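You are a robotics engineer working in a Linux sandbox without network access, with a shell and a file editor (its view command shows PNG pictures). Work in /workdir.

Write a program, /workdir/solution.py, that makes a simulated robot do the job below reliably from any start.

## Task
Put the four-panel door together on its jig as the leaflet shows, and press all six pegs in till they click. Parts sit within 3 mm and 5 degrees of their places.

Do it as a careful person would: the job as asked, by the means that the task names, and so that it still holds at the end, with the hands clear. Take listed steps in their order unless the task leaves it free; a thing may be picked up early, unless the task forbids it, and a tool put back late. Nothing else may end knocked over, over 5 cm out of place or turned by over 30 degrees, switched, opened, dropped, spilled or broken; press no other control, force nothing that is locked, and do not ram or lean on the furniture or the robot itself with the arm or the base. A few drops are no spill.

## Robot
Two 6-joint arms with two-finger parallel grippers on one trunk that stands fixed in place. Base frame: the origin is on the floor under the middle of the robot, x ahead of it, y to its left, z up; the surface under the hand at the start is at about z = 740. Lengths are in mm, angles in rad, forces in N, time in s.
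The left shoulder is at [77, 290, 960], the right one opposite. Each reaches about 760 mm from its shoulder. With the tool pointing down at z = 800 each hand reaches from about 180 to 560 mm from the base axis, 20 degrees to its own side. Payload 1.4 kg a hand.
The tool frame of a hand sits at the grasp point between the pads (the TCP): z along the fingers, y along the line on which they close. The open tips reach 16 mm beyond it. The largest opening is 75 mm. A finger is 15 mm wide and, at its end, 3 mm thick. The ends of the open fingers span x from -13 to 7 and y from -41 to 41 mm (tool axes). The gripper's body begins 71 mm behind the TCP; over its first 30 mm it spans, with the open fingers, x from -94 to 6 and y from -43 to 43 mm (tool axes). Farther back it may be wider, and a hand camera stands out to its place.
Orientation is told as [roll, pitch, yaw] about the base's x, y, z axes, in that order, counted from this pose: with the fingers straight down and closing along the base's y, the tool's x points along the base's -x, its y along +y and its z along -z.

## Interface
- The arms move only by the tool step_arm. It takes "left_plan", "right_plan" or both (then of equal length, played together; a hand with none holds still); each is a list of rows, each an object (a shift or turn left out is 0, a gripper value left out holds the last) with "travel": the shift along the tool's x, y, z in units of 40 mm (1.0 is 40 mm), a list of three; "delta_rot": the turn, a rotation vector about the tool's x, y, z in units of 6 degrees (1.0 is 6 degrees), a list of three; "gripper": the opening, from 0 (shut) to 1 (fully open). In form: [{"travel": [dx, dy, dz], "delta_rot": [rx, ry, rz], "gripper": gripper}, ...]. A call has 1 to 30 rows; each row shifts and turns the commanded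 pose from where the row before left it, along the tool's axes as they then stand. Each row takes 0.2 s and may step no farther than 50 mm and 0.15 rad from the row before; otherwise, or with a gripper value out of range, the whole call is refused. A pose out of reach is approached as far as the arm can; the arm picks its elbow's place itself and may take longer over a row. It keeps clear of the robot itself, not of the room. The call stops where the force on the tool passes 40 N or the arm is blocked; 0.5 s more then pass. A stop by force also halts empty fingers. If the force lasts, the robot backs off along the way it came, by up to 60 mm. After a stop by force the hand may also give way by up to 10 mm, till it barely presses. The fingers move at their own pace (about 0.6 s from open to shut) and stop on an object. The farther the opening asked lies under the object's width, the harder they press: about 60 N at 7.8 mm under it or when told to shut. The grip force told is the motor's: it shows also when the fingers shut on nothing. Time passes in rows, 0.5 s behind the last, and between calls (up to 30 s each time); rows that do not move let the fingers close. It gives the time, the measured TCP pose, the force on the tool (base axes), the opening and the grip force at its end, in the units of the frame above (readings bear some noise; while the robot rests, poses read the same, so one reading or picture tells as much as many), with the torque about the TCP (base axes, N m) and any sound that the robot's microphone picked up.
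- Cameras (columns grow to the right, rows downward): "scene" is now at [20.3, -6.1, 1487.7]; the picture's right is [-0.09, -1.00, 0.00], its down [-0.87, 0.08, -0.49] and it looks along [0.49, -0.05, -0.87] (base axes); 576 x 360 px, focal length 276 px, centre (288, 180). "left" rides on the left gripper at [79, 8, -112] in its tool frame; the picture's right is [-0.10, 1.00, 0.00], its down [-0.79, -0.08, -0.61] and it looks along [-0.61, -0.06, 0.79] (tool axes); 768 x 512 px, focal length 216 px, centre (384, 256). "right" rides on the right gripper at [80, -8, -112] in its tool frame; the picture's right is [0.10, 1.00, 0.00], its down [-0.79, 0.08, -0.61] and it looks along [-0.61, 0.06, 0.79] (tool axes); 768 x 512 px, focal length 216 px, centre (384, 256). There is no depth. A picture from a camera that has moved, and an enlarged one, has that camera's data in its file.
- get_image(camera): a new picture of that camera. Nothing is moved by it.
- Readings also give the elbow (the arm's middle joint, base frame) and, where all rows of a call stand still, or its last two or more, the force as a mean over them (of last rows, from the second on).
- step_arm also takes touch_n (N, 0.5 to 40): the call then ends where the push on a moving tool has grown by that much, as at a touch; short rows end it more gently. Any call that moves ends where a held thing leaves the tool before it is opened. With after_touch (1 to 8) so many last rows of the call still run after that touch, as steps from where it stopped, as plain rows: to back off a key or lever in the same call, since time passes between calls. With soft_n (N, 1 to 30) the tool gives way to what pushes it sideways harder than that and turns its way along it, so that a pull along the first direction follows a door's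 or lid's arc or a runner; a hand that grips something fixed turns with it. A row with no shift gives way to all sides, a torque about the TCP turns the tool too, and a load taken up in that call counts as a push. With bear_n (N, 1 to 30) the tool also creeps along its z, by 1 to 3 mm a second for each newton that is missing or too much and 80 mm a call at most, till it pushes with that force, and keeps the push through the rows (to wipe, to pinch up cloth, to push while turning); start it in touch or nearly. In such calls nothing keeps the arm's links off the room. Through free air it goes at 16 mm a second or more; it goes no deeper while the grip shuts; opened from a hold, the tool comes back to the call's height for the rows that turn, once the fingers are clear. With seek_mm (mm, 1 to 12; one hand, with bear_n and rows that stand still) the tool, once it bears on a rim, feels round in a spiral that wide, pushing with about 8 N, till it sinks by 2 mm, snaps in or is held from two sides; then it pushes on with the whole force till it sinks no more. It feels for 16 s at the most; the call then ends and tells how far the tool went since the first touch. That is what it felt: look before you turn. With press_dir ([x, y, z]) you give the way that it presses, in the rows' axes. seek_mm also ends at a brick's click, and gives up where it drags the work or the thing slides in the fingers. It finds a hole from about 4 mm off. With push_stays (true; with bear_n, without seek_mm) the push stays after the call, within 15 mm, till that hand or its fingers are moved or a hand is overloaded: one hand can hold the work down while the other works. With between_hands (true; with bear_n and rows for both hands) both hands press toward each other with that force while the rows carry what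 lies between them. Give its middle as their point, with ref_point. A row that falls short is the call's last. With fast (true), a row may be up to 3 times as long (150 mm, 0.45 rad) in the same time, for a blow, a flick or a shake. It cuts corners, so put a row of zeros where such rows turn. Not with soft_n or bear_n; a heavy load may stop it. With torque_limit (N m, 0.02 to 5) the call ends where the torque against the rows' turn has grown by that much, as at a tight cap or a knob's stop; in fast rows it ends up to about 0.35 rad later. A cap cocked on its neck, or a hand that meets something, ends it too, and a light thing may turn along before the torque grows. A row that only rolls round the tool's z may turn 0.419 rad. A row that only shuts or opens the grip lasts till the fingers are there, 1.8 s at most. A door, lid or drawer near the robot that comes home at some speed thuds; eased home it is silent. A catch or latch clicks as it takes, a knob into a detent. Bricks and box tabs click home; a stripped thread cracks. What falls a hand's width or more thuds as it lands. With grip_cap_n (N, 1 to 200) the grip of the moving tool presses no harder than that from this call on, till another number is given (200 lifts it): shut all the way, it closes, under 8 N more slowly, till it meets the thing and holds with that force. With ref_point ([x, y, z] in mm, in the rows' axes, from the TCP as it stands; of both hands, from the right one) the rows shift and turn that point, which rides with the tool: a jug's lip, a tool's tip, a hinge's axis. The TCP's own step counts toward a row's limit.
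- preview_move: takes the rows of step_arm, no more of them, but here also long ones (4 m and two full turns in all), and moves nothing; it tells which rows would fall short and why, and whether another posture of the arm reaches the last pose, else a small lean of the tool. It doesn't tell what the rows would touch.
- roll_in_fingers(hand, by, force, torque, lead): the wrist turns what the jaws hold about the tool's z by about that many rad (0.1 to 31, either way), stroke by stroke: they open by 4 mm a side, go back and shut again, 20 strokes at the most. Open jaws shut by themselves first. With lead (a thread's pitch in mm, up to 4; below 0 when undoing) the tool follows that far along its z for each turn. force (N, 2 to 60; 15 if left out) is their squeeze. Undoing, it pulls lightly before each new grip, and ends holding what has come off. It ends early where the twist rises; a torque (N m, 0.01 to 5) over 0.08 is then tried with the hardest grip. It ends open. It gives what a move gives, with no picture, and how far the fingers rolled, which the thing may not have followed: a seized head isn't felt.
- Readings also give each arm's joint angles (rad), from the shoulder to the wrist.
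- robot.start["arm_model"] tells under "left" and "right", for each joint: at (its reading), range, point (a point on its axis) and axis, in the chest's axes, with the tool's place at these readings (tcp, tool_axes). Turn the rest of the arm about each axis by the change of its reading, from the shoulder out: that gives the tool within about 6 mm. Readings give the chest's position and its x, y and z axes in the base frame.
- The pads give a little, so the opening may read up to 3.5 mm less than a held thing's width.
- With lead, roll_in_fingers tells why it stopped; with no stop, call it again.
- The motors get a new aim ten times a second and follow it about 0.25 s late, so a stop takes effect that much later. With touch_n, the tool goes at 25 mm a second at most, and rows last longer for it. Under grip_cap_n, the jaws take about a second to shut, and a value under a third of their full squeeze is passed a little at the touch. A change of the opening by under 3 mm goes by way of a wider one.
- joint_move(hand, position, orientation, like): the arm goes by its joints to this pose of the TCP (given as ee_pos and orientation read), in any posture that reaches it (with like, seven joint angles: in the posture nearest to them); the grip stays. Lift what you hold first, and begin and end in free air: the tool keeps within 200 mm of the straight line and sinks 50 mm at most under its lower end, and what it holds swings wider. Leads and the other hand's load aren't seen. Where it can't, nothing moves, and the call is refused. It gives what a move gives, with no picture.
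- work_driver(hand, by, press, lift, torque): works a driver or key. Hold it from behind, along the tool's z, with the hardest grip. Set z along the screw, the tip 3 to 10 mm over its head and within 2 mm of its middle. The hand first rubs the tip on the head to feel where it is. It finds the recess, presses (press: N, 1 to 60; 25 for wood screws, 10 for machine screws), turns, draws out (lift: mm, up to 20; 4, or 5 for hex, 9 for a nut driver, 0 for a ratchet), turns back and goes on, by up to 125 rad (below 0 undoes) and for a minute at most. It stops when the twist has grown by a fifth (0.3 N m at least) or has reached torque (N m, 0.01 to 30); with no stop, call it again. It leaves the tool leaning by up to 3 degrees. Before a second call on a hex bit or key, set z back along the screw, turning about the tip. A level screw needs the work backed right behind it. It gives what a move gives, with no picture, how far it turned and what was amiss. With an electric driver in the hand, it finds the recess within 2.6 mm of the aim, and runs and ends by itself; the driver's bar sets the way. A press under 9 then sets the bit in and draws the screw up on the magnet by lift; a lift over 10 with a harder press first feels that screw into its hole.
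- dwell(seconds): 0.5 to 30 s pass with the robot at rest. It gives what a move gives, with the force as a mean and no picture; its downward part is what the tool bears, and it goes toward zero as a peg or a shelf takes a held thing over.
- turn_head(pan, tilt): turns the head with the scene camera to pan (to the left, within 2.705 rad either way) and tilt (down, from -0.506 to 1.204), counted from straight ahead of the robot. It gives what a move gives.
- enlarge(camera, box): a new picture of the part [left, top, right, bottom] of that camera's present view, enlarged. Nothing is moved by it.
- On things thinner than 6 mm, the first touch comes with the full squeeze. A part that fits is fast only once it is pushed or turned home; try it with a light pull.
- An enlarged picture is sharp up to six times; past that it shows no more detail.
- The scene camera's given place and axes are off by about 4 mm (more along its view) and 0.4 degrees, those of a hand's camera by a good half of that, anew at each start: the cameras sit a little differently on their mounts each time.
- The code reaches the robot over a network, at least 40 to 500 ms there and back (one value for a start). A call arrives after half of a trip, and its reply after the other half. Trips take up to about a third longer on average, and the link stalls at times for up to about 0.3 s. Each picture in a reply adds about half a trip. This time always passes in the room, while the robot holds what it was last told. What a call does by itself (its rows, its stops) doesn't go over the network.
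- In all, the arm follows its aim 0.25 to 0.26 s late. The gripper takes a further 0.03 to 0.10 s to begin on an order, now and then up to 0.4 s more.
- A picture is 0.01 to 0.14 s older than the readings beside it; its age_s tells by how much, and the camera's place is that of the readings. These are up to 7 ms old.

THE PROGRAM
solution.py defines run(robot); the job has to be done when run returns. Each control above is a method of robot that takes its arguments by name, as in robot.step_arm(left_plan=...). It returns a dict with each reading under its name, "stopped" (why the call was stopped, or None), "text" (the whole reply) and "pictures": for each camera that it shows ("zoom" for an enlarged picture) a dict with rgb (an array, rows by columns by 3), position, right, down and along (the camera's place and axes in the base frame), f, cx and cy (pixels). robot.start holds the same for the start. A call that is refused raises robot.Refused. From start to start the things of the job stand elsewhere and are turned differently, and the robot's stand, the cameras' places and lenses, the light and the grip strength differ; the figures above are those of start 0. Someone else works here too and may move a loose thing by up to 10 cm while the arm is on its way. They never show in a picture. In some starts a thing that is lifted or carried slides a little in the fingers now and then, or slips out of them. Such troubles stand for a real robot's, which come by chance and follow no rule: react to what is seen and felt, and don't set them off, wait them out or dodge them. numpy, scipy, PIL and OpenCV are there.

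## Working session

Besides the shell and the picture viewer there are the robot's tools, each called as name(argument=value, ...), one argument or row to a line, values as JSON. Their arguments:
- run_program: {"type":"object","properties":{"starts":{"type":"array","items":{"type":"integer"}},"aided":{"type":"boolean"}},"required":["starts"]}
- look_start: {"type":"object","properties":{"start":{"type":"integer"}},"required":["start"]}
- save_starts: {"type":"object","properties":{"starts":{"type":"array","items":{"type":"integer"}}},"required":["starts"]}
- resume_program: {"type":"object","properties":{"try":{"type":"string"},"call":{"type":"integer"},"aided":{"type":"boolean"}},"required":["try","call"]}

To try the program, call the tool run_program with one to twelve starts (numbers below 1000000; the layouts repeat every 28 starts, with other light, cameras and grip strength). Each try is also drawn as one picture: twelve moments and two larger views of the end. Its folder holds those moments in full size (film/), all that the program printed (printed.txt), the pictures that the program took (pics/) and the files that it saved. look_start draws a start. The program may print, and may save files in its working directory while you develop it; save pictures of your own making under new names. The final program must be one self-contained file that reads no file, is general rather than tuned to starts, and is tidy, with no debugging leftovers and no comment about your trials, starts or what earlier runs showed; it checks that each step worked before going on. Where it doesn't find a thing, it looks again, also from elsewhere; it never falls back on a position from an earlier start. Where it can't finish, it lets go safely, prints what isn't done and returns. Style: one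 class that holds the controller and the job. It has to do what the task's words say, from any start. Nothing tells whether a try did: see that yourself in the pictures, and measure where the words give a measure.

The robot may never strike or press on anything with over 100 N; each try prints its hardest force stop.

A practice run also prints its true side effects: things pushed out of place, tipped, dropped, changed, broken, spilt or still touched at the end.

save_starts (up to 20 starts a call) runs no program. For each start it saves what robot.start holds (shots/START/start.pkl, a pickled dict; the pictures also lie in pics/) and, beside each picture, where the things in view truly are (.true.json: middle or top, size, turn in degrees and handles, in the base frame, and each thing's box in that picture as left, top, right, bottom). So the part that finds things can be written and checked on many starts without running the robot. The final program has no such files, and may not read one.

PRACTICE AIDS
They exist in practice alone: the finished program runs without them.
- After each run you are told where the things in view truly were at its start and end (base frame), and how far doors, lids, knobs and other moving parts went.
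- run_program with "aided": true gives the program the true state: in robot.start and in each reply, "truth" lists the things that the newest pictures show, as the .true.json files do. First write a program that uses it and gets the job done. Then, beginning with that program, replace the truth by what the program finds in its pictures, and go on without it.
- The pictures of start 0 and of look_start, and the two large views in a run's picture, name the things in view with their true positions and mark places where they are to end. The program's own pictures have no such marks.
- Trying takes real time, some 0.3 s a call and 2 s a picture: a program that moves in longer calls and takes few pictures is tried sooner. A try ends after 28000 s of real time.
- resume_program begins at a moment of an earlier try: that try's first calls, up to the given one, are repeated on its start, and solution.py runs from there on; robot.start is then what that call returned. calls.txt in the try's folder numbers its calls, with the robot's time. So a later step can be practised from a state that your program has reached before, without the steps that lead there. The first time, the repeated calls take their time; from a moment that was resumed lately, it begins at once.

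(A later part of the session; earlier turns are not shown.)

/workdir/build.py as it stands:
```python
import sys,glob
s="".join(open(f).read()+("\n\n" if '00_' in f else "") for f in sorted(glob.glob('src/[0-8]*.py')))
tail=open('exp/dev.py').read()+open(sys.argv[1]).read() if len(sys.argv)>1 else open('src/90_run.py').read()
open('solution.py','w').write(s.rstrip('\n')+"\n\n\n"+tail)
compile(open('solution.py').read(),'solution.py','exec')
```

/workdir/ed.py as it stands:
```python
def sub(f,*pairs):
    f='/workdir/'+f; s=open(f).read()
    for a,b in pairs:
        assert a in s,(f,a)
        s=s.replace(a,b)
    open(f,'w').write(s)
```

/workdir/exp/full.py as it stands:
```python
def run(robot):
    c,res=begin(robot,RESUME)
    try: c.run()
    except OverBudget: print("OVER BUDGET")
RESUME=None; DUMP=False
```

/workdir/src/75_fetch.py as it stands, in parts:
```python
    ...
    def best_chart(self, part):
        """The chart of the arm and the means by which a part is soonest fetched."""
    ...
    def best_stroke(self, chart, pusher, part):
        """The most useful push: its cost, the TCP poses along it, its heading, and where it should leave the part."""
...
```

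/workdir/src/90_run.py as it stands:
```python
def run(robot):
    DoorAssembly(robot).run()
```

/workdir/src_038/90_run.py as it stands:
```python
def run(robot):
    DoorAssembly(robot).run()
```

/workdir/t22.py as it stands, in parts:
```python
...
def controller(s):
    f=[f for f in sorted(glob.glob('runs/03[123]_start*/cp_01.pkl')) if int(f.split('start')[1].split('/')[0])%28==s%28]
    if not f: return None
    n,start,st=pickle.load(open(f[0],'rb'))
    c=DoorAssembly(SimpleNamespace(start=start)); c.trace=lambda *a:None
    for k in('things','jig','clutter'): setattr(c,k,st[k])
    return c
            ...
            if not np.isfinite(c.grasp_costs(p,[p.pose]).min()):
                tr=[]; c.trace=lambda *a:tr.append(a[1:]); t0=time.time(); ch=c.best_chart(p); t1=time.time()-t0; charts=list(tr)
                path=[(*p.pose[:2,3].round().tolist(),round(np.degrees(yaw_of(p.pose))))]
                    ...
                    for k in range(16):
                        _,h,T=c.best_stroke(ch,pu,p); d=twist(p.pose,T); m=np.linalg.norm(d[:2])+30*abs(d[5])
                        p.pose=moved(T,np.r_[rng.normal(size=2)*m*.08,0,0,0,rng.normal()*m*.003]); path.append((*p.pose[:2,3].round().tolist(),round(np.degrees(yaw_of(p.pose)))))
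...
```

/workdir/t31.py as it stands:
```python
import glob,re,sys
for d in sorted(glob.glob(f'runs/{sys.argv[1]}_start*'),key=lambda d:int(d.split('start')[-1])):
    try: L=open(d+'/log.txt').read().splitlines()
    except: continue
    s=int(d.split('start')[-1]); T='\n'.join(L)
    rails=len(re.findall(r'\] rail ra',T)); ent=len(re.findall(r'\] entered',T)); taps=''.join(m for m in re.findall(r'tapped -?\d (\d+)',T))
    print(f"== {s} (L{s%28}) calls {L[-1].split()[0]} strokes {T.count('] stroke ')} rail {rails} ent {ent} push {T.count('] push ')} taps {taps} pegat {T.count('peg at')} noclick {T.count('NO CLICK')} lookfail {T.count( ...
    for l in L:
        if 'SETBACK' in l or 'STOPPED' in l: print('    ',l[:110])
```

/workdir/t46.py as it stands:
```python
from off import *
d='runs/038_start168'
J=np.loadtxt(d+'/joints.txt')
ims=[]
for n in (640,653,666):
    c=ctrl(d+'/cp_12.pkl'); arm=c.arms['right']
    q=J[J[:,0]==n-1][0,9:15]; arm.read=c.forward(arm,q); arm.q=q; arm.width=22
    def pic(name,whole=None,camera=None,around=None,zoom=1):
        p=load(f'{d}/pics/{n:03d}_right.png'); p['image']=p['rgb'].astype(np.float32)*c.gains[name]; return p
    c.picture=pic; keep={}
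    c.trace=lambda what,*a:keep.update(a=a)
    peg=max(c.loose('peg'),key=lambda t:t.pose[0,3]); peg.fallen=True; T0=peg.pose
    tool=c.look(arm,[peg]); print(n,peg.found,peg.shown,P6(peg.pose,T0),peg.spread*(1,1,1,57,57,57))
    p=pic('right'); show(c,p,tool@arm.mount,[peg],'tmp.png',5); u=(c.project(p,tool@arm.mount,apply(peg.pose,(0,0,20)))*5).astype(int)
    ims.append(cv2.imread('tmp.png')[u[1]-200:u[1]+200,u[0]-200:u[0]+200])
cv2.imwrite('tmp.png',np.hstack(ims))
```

```bash
cd /workdir && sed -i 's/for n in (640,653,666):/for n,m in ((640,689),(653,703),(666,716)):/; s/{n:03d}_right/{m:03d}_right/' t46.py && python3 t46.py
```

```text
640 32 44 (0.2 1.6 -0.0 | 10.5 7.6 1.6) [1.8 0.8 1.5 2.3 5.9 0. ]
653 36 46 (0.6 1.3 0.5 | 8.9 9.5 1.0) [1.8 0.9 1.3 2.4 6.1 0. ]
666 36 45 (0.5 1.3 0.6 | 8.9 9.2 1.2) [1.8 0.9 1.3 2.4 6.3 0. ]
```

View /workdir/tmp.png

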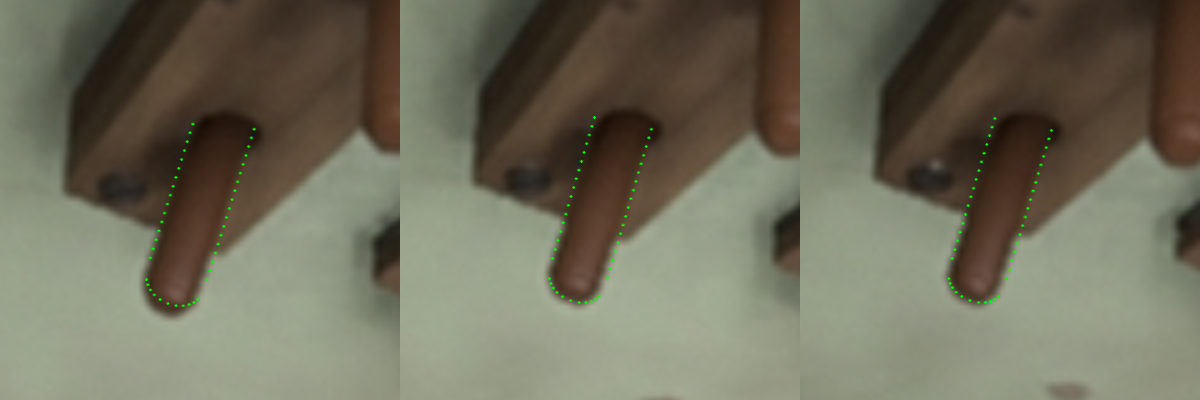

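```bash
cd /workdir && python3 - <<'E'
from ed import sub
sub('t22.py',("_,h,T=c.best_stroke(ch,pu,p); d=","st=c.best_stroke(ch,pu,p)\n                        if st.cost>ch.cost+(3 if k else 20): path.append('RISE'); break\n                        T=st.goal; d="),
("t0=time.time(); ch=c.best_chart(p); t1=time.time()-t0; charts=list(tr)","t0=time.time(); ch=c.best_chart(p); t1=time.time()-t0; charts=[t for t in tr if len(t)==3]"),
("'runs/03[123]_start*/cp_01.pkl'","'runs/03[1-8]_start*/cp_01.pkl'"))
E
(timeout 560 python3 t22.py 0 1 3 11 > o1.txt 2>&1 &) ; timeout 560 python3 t22.py 19 27 14 > o2.txt 2>&1; sleep 20; cat o1.txt o2.txt
```

```text
0 muntin 59s [('right', False, 25.3), ('left', True, 6.3), ('right', True, 6.4)] 2 (696.0, -37.0, 32) (684.0, -117.0, 91)
1 muntin 15s [('right', False, 4.6)] 2 (670.0, -61.0, 170) (674.0, -89.0, 110)
1 panel 13s [('right', False, 1.5)] 1 (655.0, -534.0, 118) (637.0, -516.0, 67)
3 muntin 49s [('right', False, 14.3), ('left', True, 6.4), ('right', True, 5.6)] 2 (700.0, -66.0, 22) (682.0, -122.0, 78)
11 rail 10s [('left', False, 3.6)] 3 (688.0, 380.0, 90) (644.0, 526.0, 45)
19 rail 16s [('left', False, 1.7)] 1 (569.0, 600.0, 127) (540.0, 536.0, -179)
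19 muntin 37s [('left', False, 9.0), ('left', True, 3.8)] 1 (714.0, 130.0, 81) (689.0, 146.0, 92)
27 muntin 20s [('right', True, 6.7)] 3 (760.0, -223.0, 160) (688.0, -162.0, 85)
27 panel 14s [('right', False, 1.5)] 1 (565.0, -632.0, 138) (583.0, -610.0, 91)
14 panel 39s [('left', True, inf), ('right', True, 8.2)] 3 (720.0, -43.0, 10) (687.0, -247.0, -62)
```

```bash
cd /workdir && python3 build.py exp/full.py && python3 -c "import solution"
```

```text
(no output)
```

run_program(
  starts=[196,197,199,207,210,213,214,215,218,219,220,223],
)

```text
start 196: the program ran to its end; ended at 1309 s after 639 calls; force stops 0; side effects: none; picture: runs/043_start196/film.png
truly, at the start (base frame, mm): end rail middle [548.0, 275.0, 749.0], turned -92.0 degrees; lock rail middle [536.0, 481.0, 749.0], turned 36.0 degrees; end rail middle [492.0, 341.0, 749.0], turned -97.0 degrees; short muntin middle [692.0, -32.0, 749.0], turned 122.0 degrees; raised panel middle [233.0, -219.0, 749.0], turned 17.0 degrees; raised panel middle [598.0, -354.0, 749.0], turned -12.0 degrees; short muntin middle [457.0, -273.0, 749.0], turned -28.0 degrees; raised panel middle [303.0, -329.0, 749.0], turned 56.0 degrees; raised panel middle [614.0, -509.0, 749.0], turned 23.0 degrees; loose door stile middle [511.0, 199.0, 749.0], turned 180.0 degrees; walnut peg middle [406.0, -194.0, 761.0], turned -90.0 degrees; walnut peg middle [442.0, -194.0, 761.0], turned -90.0 degrees; walnut peg middle [478.0, -194.0, 761.0], turned -90.0 degrees; walnut peg middle [514.0, -194.0, 761.0], turned -90.0 degrees; door jig middle [497.0, 0.0, 756.0], turned -90.0 degrees
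truly, at the end (base frame, mm): end rail middle [500.0, -113.0, 758.0], turned 90.0 degrees; lock rail middle [500.0, 0.0, 758.0], turned 90.0 degrees; end rail middle [500.0, 112.0, 758.0], turned -90.0 degrees; short muntin middle [501.0, 55.0, 758.0], turned -90.0 degrees; raised panel middle [469.0, -57.0, 758.0], turned 90.0 degrees; raised panel middle [533.0, 56.0, 758.0], turned 90.0 degrees; short muntin middle [501.0, -57.0, 758.0], turned 90.0 degrees; raised panel middle [534.0, -56.0, 758.0], turned 90.0 degrees; raised panel middle [468.0, 55.0, 758.0], turned 91.0 degrees; loose door stile middle [428.0, 0.0, 758.0], turned -90.0 degrees; walnut peg middle [565.0, 112.0, 769.0], turned -65.0 degrees; walnut peg middle [436.0, -112.0, 769.0], turned -79.0 degrees; walnut peg middle [435.0, 0.0, 769.0], turned -66.0 degrees; walnut peg middle [435.0, 112.0, 769.0], turned -56.0 degrees; walnut peg middle [565.0, -112.0, 769.0], turned -82.0 degrees; walnut peg middle [565.0, 0.0, 769.0], turned -71.0 degrees
Setback: the rail isn't where it was
The door is together and pegged.

start 197: the program ran to its end; ended at 1224 s after 657 calls; force stops 0; side effects: none; picture: runs/043_start197/film.png
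truly, at the start (base frame, mm): end rail middle [486.0, 219.0, 749.0], turned 81.0 degrees; lock rail middle [289.0, 337.0, 749.0], turned -123.0 degrees; end rail middle [567.0, 285.0, 749.0], turned 94.0 degrees; short muntin middle [422.0, -497.0, 749.0], turned -12.0 degrees; raised panel middle [502.0, -408.0, 749.0], turned -4.0 degrees; raised panel middle [622.0, -303.0, 749.0], turned 14.0 degrees; short muntin middle [671.0, -64.0, 749.0], turned 80.0 degrees; raised panel middle [353.0, -377.0, 749.0], turned -69.0 degrees; raised panel middle [656.0, -539.0, 749.0], turned 28.0 degrees; loose door stile middle [511.0, 149.0, 749.0], turned 180.0 degrees; walnut peg middle [406.0, -244.0, 761.0], turned -90.0 degrees; walnut peg middle [442.0, -244.0, 761.0], turned -90.0 degrees; walnut peg middle [478.0, -244.0, 761.0], turned -90.0 degrees; walnut peg middle [514.0, -244.0, 761.0], turned -90.0 degrees; walnut peg middle [550.0, -244.0, 761.0], turned -90.0 degrees; walnut peg middle [586.0, -244.0, 761.0], turned -90.0 degrees
truly, at the end (base frame, mm): end rail middle [500.0, 62.0, 758.0], turned -90.0 degrees; lock rail middle [500.0, -50.0, 758.0], turned 90.0 degrees; end rail middle [500.0, -162.0, 758.0], turned 90.0 degrees; short muntin middle [501.0, -106.0, 758.0], turned 90.0 degrees; raised panel middle [534.0, -106.0, 758.0], turned 90.0 degrees; raised panel middle [468.0, 7.0, 758.0], turned 90.0 degrees; short muntin middle [501.0, 6.0, 758.0], turned 90.0 degrees; raised panel middle [533.0, 6.0, 758.0], turned 90.0 degrees; raised panel middle [469.0, -105.0, 758.0], turned 90.0 degrees; loose door stile middle [428.0, -50.0, 758.0], turned -90.0 degrees; walnut peg middle [435.0, -162.0, 769.0], turned -80.0 degrees; walnut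 peg middle [435.0, -50.0, 769.0], turned -65.0 degrees; walnut peg middle [435.0, 62.0, 769.0], turned -56.0 degrees; walnut peg middle [565.0, -162.0, 769.0], turned -84.0 degrees; walnut peg middle [565.0, -50.0, 769.0], turned -71.0 degrees; walnut peg middle [565.0, 62.0, 769.0], turned -78.0 degrees
Setback: the rail slipped out of the left hand
Setback: the rail slipped out of the left hand
Setback: the stile slipped out of the right hand
The door is together and pegged.

start 199: the program ran to its end; ended at 1672 s after 842 calls; force stops 0; side effects: none; picture: runs/043_start199/film.png
truly, at the start (base frame, mm): end rail middle [583.0, 276.0, 749.0], turned -91.0 degrees; lock rail middle [383.0, 416.0, 749.0], turned -96.0 degrees; end rail middle [344.0, 340.0, 749.0], turned 90.0 degrees; short muntin middle [703.0, -68.0, 749.0], turned -67.0 degrees; raised panel middle [297.0, -326.0, 749.0], turned -112.0 degrees; raised panel middle [623.0, -256.0, 749.0], turned 178.0 degrees; short muntin middle [319.0, -160.0, 749.0], turned -107.0 degrees; raised panel middle [524.0, -379.0, 749.0], turned -109.0 degrees; raised panel middle [610.0, -498.0, 749.0], turned -169.0 degrees; loose door stile middle [404.0, 205.0, 749.0], turned 3.0 degrees; walnut peg middle [406.0, -194.0, 761.0], turned -90.0 degrees; walnut peg middle [442.0, -194.0, 761.0], turned -90.0 degrees; walnut peg middle [478.0, -194.0, 761.0], turned -90.0 degrees; walnut peg middle [514.0, -194.0, 761.0], turned -90.0 degrees; walnut peg middle [550.0, -194.0, 761.0], turned -90.0 degrees; door jig middle [497.0, 0.0, 756.0], turned -90.0 degrees
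truly, at the end (base frame, mm): end rail middle [499.0, 107.0, 758.0], turned -91.0 degrees; lock rail middle [496.0, -5.0, 758.0], turned -91.0 degrees; end rail middle [493.0, -117.0, 758.0], turned 89.0 degrees; short muntin middle [498.0, 52.0, 758.0], turned 89.0 degrees; raised panel middle [528.0, -62.0, 758.0], turned -91.0 degrees; raised panel middle [465.0, 52.0, 758.0], turned -91.0 degrees; short muntin middle [496.0, -60.0, 758.0], turned -91.0 degrees; raised panel middle [530.0, 51.0, 758.0], turned -91.0 degrees; raised panel middle [463.0, -60.0, 758.0], turned -91.0 degrees; loose door stile middle [424.0, -3.0, 758.0], turned -91.0 degrees; walnut peg middle [428.0, -115.0, 769.0], turned -80.0 degrees; walnut peg middle [431.0, -3.0, 769.0], turned -67.0 degrees; walnut peg middle [433.0, 109.0, 769.0], turned -58.0 degrees; walnut peg middle [558.0, -117.0, 769.0], turned -84.0 degrees; walnut peg middle [561.0, -6.0, 769.0], turned -79.0 degrees; walnut peg middle [564.0, 106.0, 769.0], turned -73.0 degrees
Setback: the muntin isn't where it was
Setback: the stile doesn't go home
The door is together and pegged.

start 207: the program ran to its end; ended at 1355 s after 737 calls; force stops 0; side effects: none; picture: runs/043_start207/film.png
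truly, at the start (base frame, mm): end rail middle [581.0, 312.0, 749.0], turned -94.0 degrees; lock rail middle [406.0, 501.0, 749.0], turned 61.0 degrees; end rail middle [697.0, 386.0, 749.0], turned -180.0 degrees; short muntin middle [394.0, -241.0, 749.0], turned 43.0 degrees; raised panel middle [506.0, -244.0, 749.0], turned -14.0 degrees; raised panel middle [750.0, -45.0, 749.0], turned -122.0 degrees; short muntin middle [542.0, -343.0, 749.0], turned -168.0 degrees; raised panel middle [322.0, -370.0, 749.0], turned 160.0 degrees; raised panel middle [663.0, -333.0, 749.0], turned -70.0 degrees; loose door stile middle [540.0, 242.0, 749.0], turned -177.0 degrees; walnut peg middle [456.0, -144.0, 761.0], turned -90.0 degrees; walnut peg middle [492.0, -144.0, 761.0], turned -90.0 degrees; walnut peg middle [528.0, -144.0, 761.0], turned -90.0 degrees; walnut peg middle [564.0, -144.0, 761.0], turned -90.0 degrees; walnut peg middle [600.0, -144.0, 761.0], turned -90.0 degrees; walnut peg middle [636.0, -144.0, 761.0], turned -90.0 degrees
truly, at the end (base frame, mm): end rail middle [550.0, 161.0, 758.0], turned -90.0 degrees; lock rail middle [550.0, 50.0, 758.0], turned 90.0 degrees; end rail middle [550.0, -63.0, 758.0], turned 90.0 degrees; short muntin middle [551.0, -6.0, 758.0], turned 90.0 degrees; raised panel middle [584.0, -6.0, 758.0], turned 90.0 degrees; raised panel middle [519.0, -7.0, 758.0], turned -90.0 degrees; short muntin middle [551.0, 106.0, 758.0], turned -90.0 degrees; raised panel middle [584.0, 105.0, 758.0], turned -90.0 degrees; raised panel middle [518.0, 105.0, 758.0], turned 90.0 degrees; loose door stile middle [478.0, 49.0, 758.0], turned -90.0 degrees; walnut peg middle [615.0, 162.0, 769.0], turned -56.0 degrees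; walnut peg middle [485.0, -63.0, 769.0], turned -80.0 degrees; walnut peg middle [485.0, 49.0, 769.0], turned -69.0 degrees; walnut peg middle [485.0, 161.0, 769.0], turned -60.0 degrees; walnut peg middle [615.0, 50.0, 769.0], turned -74.0 degrees; walnut peg middle [615.0, -62.0, 769.0], turned -82.0 degrees
Setback: the stile slipped out of the right hand
Setback: the fingers missed the panel
The door is together and pegged.

start 210: the program ran to its end; ended at 1263 s after 694 calls; force stops 0; side effects: none; picture: runs/043_start210/film.png
truly, at the start (base frame, mm): end rail middle [559.0, 261.0, 749.0], turned -97.0 degrees; lock rail middle [457.0, 415.0, 749.0], turned -38.0 degrees; end rail middle [619.0, 354.0, 749.0], turned -97.0 degrees; short muntin middle [327.0, -14.0, 749.0], turned 166.0 degrees; raised panel middle [361.0, -210.0, 749.0], turned 159.0 degrees; raised panel middle [734.0, -41.0, 749.0], turned -80.0 degrees; short muntin middle [537.0, -289.0, 749.0], turned -75.0 degrees; raised panel middle [593.0, -407.0, 749.0], turned 61.0 degrees; raised panel middle [449.0, -444.0, 749.0], turned -137.0 degrees; loose door stile middle [555.0, 192.0, 749.0], turned 177.0 degrees; walnut peg middle [456.0, -194.0, 761.0], turned -90.0 degrees; walnut peg middle [492.0, -194.0, 761.0], turned -90.0 degrees; walnut peg middle [528.0, -194.0, 761.0], turned -90.0 degrees; door jig middle [547.0, 0.0, 756.0], turned -90.0 degrees
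truly, at the end (base frame, mm): end rail middle [550.0, 111.0, 758.0], turned -90.0 degrees; lock rail middle [550.0, -1.0, 758.0], turned -90.0 degrees; end rail middle [550.0, -113.0, 758.0], turned 90.0 degrees; short muntin middle [551.0, 55.0, 758.0], turned 90.0 degrees; raised panel middle [584.0, -57.0, 758.0], turned -90.0 degrees; raised panel middle [518.0, 55.0, 758.0], turned -90.0 degrees; short muntin middle [551.0, -57.0, 758.0], turned 90.0 degrees; raised panel middle [519.0, -57.0, 758.0], turned 90.0 degrees; raised panel middle [583.0, 55.0, 758.0], turned -90.0 degrees; loose door stile middle [478.0, -1.0, 758.0], turned -90.0 degrees; walnut peg middle [615.0, 112.0, 769.0], turned -59.0 degrees; walnut peg middle [485.0, -113.0, 769.0], turned -80.0 degrees; walnut peg middle [485.0, -1.0, 769.0], turned -67.0 degrees; walnut peg middle [484.0, 111.0, 769.0], turned -57.0 degrees; walnut peg middle [615.0, -112.0, 769.0], turned -83.0 degrees; walnut peg middle [615.0, 0.0, 769.0], turned -73.0 degrees
Setback: the stile slipped out of the right hand
The door is together and pegged.

start 213: the program ran to its end; ended at 1168 s after 608 calls; force stops 0; side effects: none; picture: runs/043_start213/film.png
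truly, at the start (base frame, mm): end rail middle [390.0, 257.0, 749.0], turned 96.0 degrees; lock rail middle [596.0, 366.0, 749.0], turned -10.0 degrees; end rail middle [361.0, 359.0, 749.0], turned 65.0 degrees; short muntin middle [287.0, -74.0, 749.0], turned -171.0 degrees; raised panel middle [321.0, -281.0, 749.0], turned -7.0 degrees; raised panel middle [598.0, -400.0, 749.0], turned 4.0 degrees; short muntin middle [727.0, -73.0, 749.0], turned 102.0 degrees; raised panel middle [481.0, -432.0, 749.0], turned 107.0 degrees; raised panel middle [539.0, -273.0, 749.0], turned 3.0 degrees; loose door stile middle [511.0, 199.0, 749.0], turned 180.0 degrees; walnut peg middle [406.0, -194.0, 761.0], turned -90.0 degrees; walnut peg middle [442.0, -194.0, 761.0], turned -90.0 degrees; walnut peg middle [478.0, -194.0, 761.0], turned -90.0 degrees; walnut peg middle [514.0, -194.0, 761.0], turned -90.0 degrees; walnut peg middle [550.0, -194.0, 761.0], turned -90.0 degrees; door jig middle [497.0, 0.0, 756.0], turned -90.0 degrees
truly, at the end (base frame, mm): end rail middle [500.0, 112.0, 758.0], turned -90.0 degrees; lock rail middle [500.0, 0.0, 758.0], turned -90.0 degrees; end rail middle [500.0, -112.0, 758.0], turned 90.0 degrees; short muntin middle [501.0, -56.0, 758.0], turned -90.0 degrees; raised panel middle [469.0, -56.0, 758.0], turned 90.0 degrees; raised panel middle [468.0, 56.0, 758.0], turned 89.0 degrees; short muntin middle [500.0, 56.0, 758.0], turned -91.0 degrees; raised panel middle [534.0, -56.0, 758.0], turned -90.0 degrees; raised panel middle [533.0, 56.0, 758.0], turned 90.0 degrees; loose door stile middle [428.0, 0.0, 758.0], turned -90.0 degrees; walnut peg middle [565.0, 112.0, 769.0], turned -60.0 degrees; walnut peg middle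 [434.0, -112.0, 769.0], turned -79.0 degrees; walnut peg middle [435.0, 0.0, 769.0], turned -66.0 degrees; walnut peg middle [435.0, 112.0, 769.0], turned -56.0 degrees; walnut peg middle [565.0, -112.0, 769.0], turned -82.0 degrees; walnut peg middle [565.0, 0.0, 769.0], turned -71.0 degrees
Setback: the rail doesn't go home
The door is together and pegged.

start 214: the program ran to its end; ended at 945 s after 544 calls; force stops 0; side effects: none; picture: runs/043_start214/film.png
truly, at the start (base frame, mm): end rail middle [398.0, 215.0, 749.0], turned 10.0 degrees; lock rail middle [547.0, 347.0, 749.0], turned -145.0 degrees; end rail middle [565.0, 195.0, 749.0], turned -84.0 degrees; short muntin middle [317.0, -213.0, 749.0], turned 114.0 degrees; raised panel middle [351.0, -425.0, 749.0], turned 89.0 degrees; raised panel middle [502.0, -470.0, 749.0], turned 3.0 degrees; short muntin middle [697.0, -249.0, 749.0], turned 2.0 degrees; raised panel middle [364.0, -578.0, 749.0], turned 56.0 degrees; raised panel middle [591.0, -622.0, 749.0], turned 118.0 degrees; loose door stile middle [520.0, 92.0, 749.0], turned -177.0 degrees; walnut peg middle [406.0, -294.0, 761.0], turned -90.0 degrees; walnut peg middle [442.0, -294.0, 761.0], turned -90.0 degrees; walnut peg middle [478.0, -294.0, 761.0], turned -90.0 degrees; walnut peg middle [514.0, -294.0, 761.0], turned -90.0 degrees; walnut peg middle [550.0, -294.0, 761.0], turned -90.0 degrees; walnut peg middle [586.0, -294.0, 761.0], turned -90.0 degrees
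truly, at the end (base frame, mm): end rail middle [500.0, -212.0, 758.0], turned 90.0 degrees; lock rail middle [500.0, -100.0, 758.0], turned -90.0 degrees; end rail middle [500.0, 12.0, 758.0], turned -90.0 degrees; short muntin middle [501.0, -43.0, 758.0], turned 90.0 degrees; raised panel middle [468.0, -43.0, 758.0], turned -91.0 degrees; raised panel middle [534.0, -44.0, 758.0], turned 90.0 degrees; short muntin middle [501.0, -155.0, 758.0], turned 90.0 degrees; raised panel middle [534.0, -156.0, 758.0], turned -90.0 degrees; raised panel middle [469.0, -155.0, 758.0], turned -90.0 degrees; loose door stile middle [427.0, -100.0, 758.0], turned -90.0 degrees; walnut peg middle [434.0, -212.0, 769.0], turned -78.0 degrees; walnut peg middle [434.0, -100.0, 769.0], turned -63.0 degrees; walnut peg middle [435.0, 12.0, 769.0], turned -52.0 degrees; walnut peg middle [565.0, -212.0, 769.0], turned -81.0 degrees; walnut peg middle [565.0, -100.0, 769.0], turned -71.0 degrees; walnut peg middle [565.0, 12.0, 769.0], turned -59.0 degrees
The door is together and pegged.

start 215: the program ran to its end; ended at 1375 s after 677 calls; force stops 0; side effects: none; picture: runs/043_start215/film.png
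truly, at the start (base frame, mm): end rail middle [519.0, 377.0, 749.0], turned -92.0 degrees; lock rail middle [575.0, 608.0, 749.0], turned 37.0 degrees; end rail middle [507.0, 446.0, 749.0], turned -90.0 degrees; short muntin middle [543.0, -350.0, 749.0], turned 153.0 degrees; raised panel middle [491.0, -239.0, 749.0], turned 56.0 degrees; raised panel middle [279.0, 100.0, 749.0], turned 69.0 degrees; short muntin middle [718.0, 133.0, 749.0], turned -9.0 degrees; raised panel middle [263.0, -113.0, 749.0], turned 56.0 degrees; raised panel middle [319.0, -335.0, 749.0], turned -88.0 degrees; loose door stile middle [488.0, 297.0, 749.0], turned -175.0 degrees; walnut peg middle [406.0, -94.0, 761.0], turned -90.0 degrees; walnut peg middle [442.0, -94.0, 761.0], turned -90.0 degrees; walnut peg middle [478.0, -94.0, 761.0], turned -90.0 degrees; walnut peg middle [514.0, -94.0, 761.0], turned -90.0 degrees; walnut peg middle [550.0, -94.0, 761.0], turned -90.0 degrees; walnut peg middle [586.0, -94.0, 761.0], turned -90.0 degrees
truly, at the end (base frame, mm): end rail middle [500.0, 212.0, 758.0], turned -90.0 degrees; lock rail middle [500.0, 100.0, 758.0], turned 90.0 degrees; end rail middle [500.0, -12.0, 758.0], turned 90.0 degrees; short muntin middle [501.0, 44.0, 758.0], turned -90.0 degrees; raised panel middle [534.0, 156.0, 758.0], turned 90.0 degrees; raised panel middle [468.0, 156.0, 758.0], turned 90.0 degrees; short muntin middle [501.0, 156.0, 758.0], turned -90.0 degrees; raised panel middle [469.0, 44.0, 758.0], turned 90.0 degrees; raised panel middle [534.0, 44.0, 758.0], turned 90.0 degrees; loose door stile middle [428.0, 100.0, 758.0], turned -90.0 degrees; walnut peg middle [565.0, 212.0, 769.0], turned -52.0 degrees; walnut peg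 middle [565.0, 100.0, 769.0], turned -65.0 degrees; walnut peg middle [435.0, -12.0, 769.0], turned -78.0 degrees; walnut peg middle [435.0, 100.0, 769.0], turned -67.0 degrees; walnut peg middle [435.0, 212.0, 769.0], turned -55.0 degrees; walnut peg middle [565.0, -12.0, 769.0], turned -81.0 degrees
The door is together and pegged.

start 218: the program ran to its end; ended at 1057 s after 552 calls; force stops 0; side effects: none; picture: runs/043_start218/film.png
truly, at the start (base frame, mm): end rail middle [535.0, 273.0, 749.0], turned 88.0 degrees; lock rail middle [502.0, 481.0, 749.0], turned 62.0 degrees; end rail middle [444.0, 364.0, 749.0], turned -86.0 degrees; short muntin middle [295.0, -58.0, 749.0], turned -30.0 degrees; raised panel middle [326.0, -279.0, 749.0], turned 10.0 degrees; raised panel middle [581.0, -527.0, 749.0], turned 102.0 degrees; short muntin middle [591.0, -282.0, 749.0], turned -67.0 degrees; raised panel middle [444.0, -329.0, 749.0], turned 156.0 degrees; raised panel middle [569.0, -401.0, 749.0], turned -2.0 degrees; loose door stile middle [476.0, 204.0, 749.0], turned -174.0 degrees; walnut peg middle [406.0, -194.0, 761.0], turned -90.0 degrees; walnut peg middle [442.0, -194.0, 761.0], turned -90.0 degrees; walnut peg middle [478.0, -194.0, 761.0], turned -90.0 degrees; walnut peg middle [514.0, -194.0, 761.0], turned -90.0 degrees; walnut peg middle [550.0, -194.0, 761.0], turned -90.0 degrees; door jig middle [497.0, 0.0, 756.0], turned -90.0 degrees
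truly, at the end (base frame, mm): end rail middle [499.0, -112.0, 758.0], turned 90.0 degrees; lock rail middle [500.0, 0.0, 758.0], turned 90.0 degrees; end rail middle [500.0, 112.0, 758.0], turned -90.0 degrees; short muntin middle [501.0, -57.0, 758.0], turned -90.0 degrees; raised panel middle [469.0, -57.0, 758.0], turned 90.0 degrees; raised panel middle [468.0, 55.0, 758.0], turned -90.0 degrees; short muntin middle [501.0, 56.0, 758.0], turned 90.0 degrees; raised panel middle [533.0, 55.0, 758.0], turned -90.0 degrees; raised panel middle [534.0, -57.0, 758.0], turned 90.0 degrees; loose door stile middle [427.0, 0.0, 758.0], turned -90.0 degrees; walnut peg middle [434.0, -112.0, 769.0], turned -80.0 degrees; walnut peg middle [434.0, 0.0, 769.0], turned -66.0 degrees; walnut peg middle [435.0, 112.0, 769.0], turned -56.0 degrees; walnut peg middle [565.0, -112.0, 769.0], turned -83.0 degrees; walnut peg middle [565.0, 0.0, 769.0], turned -74.0 degrees; walnut peg middle [565.0, 112.0, 769.0], turned -73.0 degrees
The door is together and pegged.

start 219: the program ran to its end; ended at 1049 s after 610 calls; force stops 0; side effects: none; picture: runs/043_start219/film.png
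truly, at the start (base frame, mm): end rail middle [557.0, 332.0, 749.0], turned 87.0 degrees; lock rail middle [343.0, 380.0, 749.0], turned -90.0 degrees; end rail middle [463.0, 493.0, 749.0], turned 63.0 degrees; short muntin middle [509.0, -337.0, 749.0], turned 107.0 degrees; raised panel middle [530.0, -499.0, 749.0], turned 178.0 degrees; raised panel middle [633.0, -280.0, 749.0], turned 66.0 degrees; short muntin middle [667.0, 44.0, 749.0], turned 122.0 degrees; raised panel middle [392.0, -475.0, 749.0], turned -144.0 degrees; raised panel middle [644.0, -448.0, 749.0], turned -95.0 degrees; loose door stile middle [496.0, 224.0, 749.0], turned -162.0 degrees; walnut peg middle [406.0, -194.0, 761.0], turned -90.0 degrees; walnut peg middle [442.0, -194.0, 761.0], turned -90.0 degrees; walnut peg middle [478.0, -194.0, 761.0], turned -90.0 degrees; walnut peg middle [514.0, -194.0, 761.0], turned -90.0 degrees; walnut peg middle [550.0, -194.0, 761.0], turned -90.0 degrees; walnut peg middle [586.0, -194.0, 761.0], turned -90.0 degrees
truly, at the end (base frame, mm): end rail middle [499.0, -113.0, 758.0], turned 90.0 degrees; lock rail middle [500.0, 0.0, 758.0], turned -90.0 degrees; end rail middle [500.0, 111.0, 758.0], turned -90.0 degrees; short muntin middle [501.0, -57.0, 758.0], turned -90.0 degrees; raised panel middle [534.0, -57.0, 758.0], turned -90.0 degrees; raised panel middle [468.0, 55.0, 758.0], turned 90.0 degrees; short muntin middle [501.0, 55.0, 758.0], turned 90.0 degrees; raised panel middle [534.0, 55.0, 758.0], turned -90.0 degrees; raised panel middle [468.0, -57.0, 758.0], turned 90.0 degrees; loose door stile middle [428.0, 0.0, 758.0], turned -90.0 degrees; walnut peg middle [565.0, 112.0, 769.0], turned -56.0 degrees; walnut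 peg middle [434.0, -112.0, 769.0], turned -79.0 degrees; walnut peg middle [435.0, 0.0, 769.0], turned -65.0 degrees; walnut peg middle [435.0, 112.0, 769.0], turned -57.0 degrees; walnut peg middle [565.0, -112.0, 769.0], turned -83.0 degrees; walnut peg middle [565.0, 0.0, 769.0], turned -71.0 degrees
Setback: the rail isn't where it was
Setback: the panel slipped out of the right hand
Setback: the panel slipped out of the right hand
The door is together and pegged.

start 220: the program ran to its end; ended at 962 s after 502 calls; force stops 0; side effects: none; picture: runs/043_start220/film.png
truly, at the start (base frame, mm): end rail middle [514.0, 267.0, 749.0], turned -89.0 degrees; lock rail middle [571.0, 459.0, 749.0], turned 157.0 degrees; end rail middle [570.0, 321.0, 749.0], turned -93.0 degrees; short muntin middle [436.0, -319.0, 749.0], turned 146.0 degrees; raised panel middle [332.0, -284.0, 749.0], turned -1.0 degrees; raised panel middle [562.0, -293.0, 749.0], turned 6.0 degrees; short muntin middle [424.0, -505.0, 749.0], turned -161.0 degrees; raised panel middle [322.0, -405.0, 749.0], turned 126.0 degrees; raised panel middle [562.0, -382.0, 749.0], turned 170.0 degrees; loose door stile middle [505.0, 199.0, 749.0], turned 179.0 degrees; walnut peg middle [406.0, -194.0, 761.0], turned -90.0 degrees; walnut peg middle [442.0, -194.0, 761.0], turned -90.0 degrees; walnut peg middle [478.0, -194.0, 761.0], turned -90.0 degrees; walnut peg middle [514.0, -194.0, 761.0], turned -90.0 degrees; walnut peg middle [550.0, -194.0, 761.0], turned -90.0 degrees; door jig middle [497.0, 0.0, 756.0], turned -90.0 degrees
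truly, at the end (base frame, mm): end rail middle [500.0, -112.0, 758.0], turned 90.0 degrees; lock rail middle [500.0, 0.0, 758.0], turned 90.0 degrees; end rail middle [500.0, 112.0, 758.0], turned -90.0 degrees; short muntin middle [501.0, 55.0, 758.0], turned -90.0 degrees; raised panel middle [469.0, -57.0, 758.0], turned 90.0 degrees; raised panel middle [534.0, -57.0, 758.0], turned 90.0 degrees; short muntin middle [501.0, -57.0, 758.0], turned -90.0 degrees; raised panel middle [468.0, 55.0, 758.0], turned -90.0 degrees; raised panel middle [533.0, 55.0, 758.0], turned -90.0 degrees; loose door stile middle [428.0, 0.0, 758.0], turned -90.0 degrees; walnut peg middle [565.0, 112.0, 769.0], turned -56.0 degrees; walnut peg middle [435.0, -112.0, 769.0], turned -79.0 degrees; walnut peg middle [435.0, 0.0, 769.0], turned -65.0 degrees; walnut peg middle [434.0, 112.0, 769.0], turned -56.0 degrees; walnut peg middle [565.0, -112.0, 769.0], turned -82.0 degrees; walnut peg middle [565.0, 0.0, 769.0], turned -71.0 degrees
The door is together and pegged.

start 223: the program ran to its end; ended at 1162 s after 648 calls; force stops 0; side effects: none; picture: runs/043_start223/film.png
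truly, at the start (base frame, mm): end rail middle [504.0, 170.0, 749.0], turned -92.0 degrees; lock rail middle [457.0, 103.0, 749.0], turned -87.0 degrees; end rail middle [400.0, 410.0, 749.0], turned -118.0 degrees; short muntin middle [332.0, -399.0, 749.0], turned 88.0 degrees; raised panel middle [529.0, -370.0, 749.0], turned 12.0 degrees; raised panel middle [613.0, -484.0, 749.0], turned 155.0 degrees; short muntin middle [757.0, -223.0, 749.0], turned -111.0 degrees; raised panel middle [388.0, -564.0, 749.0], turned 122.0 degrees; raised panel middle [558.0, -628.0, 749.0], turned -133.0 degrees; loose door stile middle [383.0, 265.0, 749.0], turned -20.0 degrees; walnut peg middle [406.0, -294.0, 761.0], turned -90.0 degrees; walnut peg middle [442.0, -294.0, 761.0], turned -90.0 degrees; walnut peg middle [478.0, -294.0, 761.0], turned -90.0 degrees; walnut peg middle [514.0, -294.0, 761.0], turned -90.0 degrees; walnut peg middle [550.0, -294.0, 761.0], turned -90.0 degrees; walnut peg middle [586.0, -294.0, 761.0], turned -90.0 degrees
truly, at the end (base frame, mm): end rail middle [499.0, -213.0, 758.0], turned 90.0 degrees; lock rail middle [500.0, -101.0, 758.0], turned -90.0 degrees; end rail middle [500.0, 11.0, 758.0], turned -90.0 degrees; short muntin middle [501.0, -45.0, 758.0], turned -90.0 degrees; raised panel middle [534.0, -157.0, 758.0], turned 90.0 degrees; raised panel middle [469.0, -45.0, 758.0], turned -90.0 degrees; short muntin middle [501.0, -156.0, 758.0], turned -90.0 degrees; raised panel middle [534.0, -44.0, 758.0], turned -90.0 degrees; raised panel middle [469.0, -156.0, 758.0], turned 90.0 degrees; loose door stile middle [427.0, -101.0, 758.0], turned -90.0 degrees; walnut peg middle [434.0, -213.0, 769.0], turned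 -78.0 degrees; walnut peg middle [434.0, -101.0, 769.0], turned -63.0 degrees; walnut peg middle [435.0, 11.0, 769.0], turned -52.0 degrees; walnut peg middle [565.0, -212.0, 769.0], turned -81.0 degrees; walnut peg middle [565.0, -100.0, 769.0], turned -69.0 degrees; walnut peg middle [565.0, 12.0, 769.0], turned -60.0 degrees
truly, parts that move: right pull-out support slides from 0 (shut) to 260 (open) mm: 0 at the start, 0 to 0 on the way, 0 at the end
The door is together and pegged.
```

```bash
cd /workdir && cp solution.py good_043.py && rm -rf src_043 && cp -r src src_043
python3 t31.py 043
```

```text
== 196 (L0) calls [638] strokes 8 rail 3 ent 6 push 10 taps 00 pegat 6 noclick 0 lookfail 0 slid 0
     [77] SETBACK the rail isn't where it was
== 197 (L1) calls [656] strokes 7 rail 3 ent 6 push 10 taps 00 pegat 7 noclick 0 lookfail 0 slid 1
     [56] STOPPED stopped in row 8 (left hand): the held thing left the tool; the commanded pose is now the measure
     [56] SETBACK the rail slipped out of the left hand
     [124] STOPPED stopped in row 3 (left hand): the held thing left the tool; the commanded pose is now the measur
     [124] SETBACK the rail slipped out of the left hand
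     [338] STOPPED stopped in row 9 (right hand): the held thing left the tool; the commanded pose is now the measu
     [338] SETBACK the stile slipped out of the right hand
== 199 (L3) calls [841] strokes 29 rail 3 ent 6 push 16 taps 010 pegat 8 noclick 0 lookfail 0 slid 0
     [441] SETBACK the muntin isn't where it was
     [622] SETBACK the stile doesn't go home
     [687] STOPPED stopped in row 3 (right hand): the arm was blocked; the commanded pose is now the measured one
== 207 (L11) calls [736] strokes 11 rail 3 ent 7 push 10 taps 010 pegat 10 noclick 0 lookfail 0 slid 1
     [363] STOPPED stopped in row 10 (right hand): the held thing left the tool; the commanded pose is now the meas
     [363] SETBACK the stile slipped out of the right hand
     [437] SETBACK the fingers missed the panel
     [613] STOPPED stopped in row 3 (right hand): the arm was blocked; the commanded pose is now the measured one
== 210 (L14) calls [693] strokes 6 rail 3 ent 6 push 11 taps 010 pegat 9 noclick 0 lookfail 1 slid 2
     [323] STOPPED stopped in row 12 (right hand): the held thing left the tool; the commanded pose is now the meas
     [323] SETBACK the stile slipped out of the right hand
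== 213 (L17) calls [607] strokes 5 rail 3 ent 7 push 14 taps 0100 pegat 6 noclick 0 lookfail 0 slid 0
     [77] SETBACK the rail doesn't go home
== 214 (L18) calls [543] strokes 3 rail 3 ent 6 push 10 taps 010 pegat 7 noclick 0 lookfail 0 slid 0
== 215 (L19) calls [676] strokes 13 rail 3 ent 6 push 9 taps 000 pegat 7 noclick 0 lookfail 0 slid 0
== 218 (L22) calls [551] strokes 0 rail 3 ent 7 push 12 taps 000 pegat 8 noclick 0 lookfail 0 slid 0
== 219 (L23) calls [609] strokes 2 rail 3 ent 6 push 11 taps 00 pegat 6 noclick 0 lookfail 1 slid 1
     [32] SETBACK the rail isn't where it was
     [317] STOPPED stopped in row 11 (right hand): the held thing left the tool; the commanded pose is now the meas
     [317] SETBACK the panel slipped out of the right hand
     [339] STOPPED stopped in row 7 (right hand): the held thing left the tool; the commanded pose is now the measu
     [339] SETBACK the panel slipped out of the right hand
== 220 (L24) calls [501] strokes 0 rail 3 ent 6 push 10 taps 000 pegat 7 noclick 0 lookfail 0 slid 0
== 223 (L27) calls [647] strokes 8 rail 3 ent 6 push 8 taps 00 pegat 7 noclick 0 lookfail 0 slid 0
```

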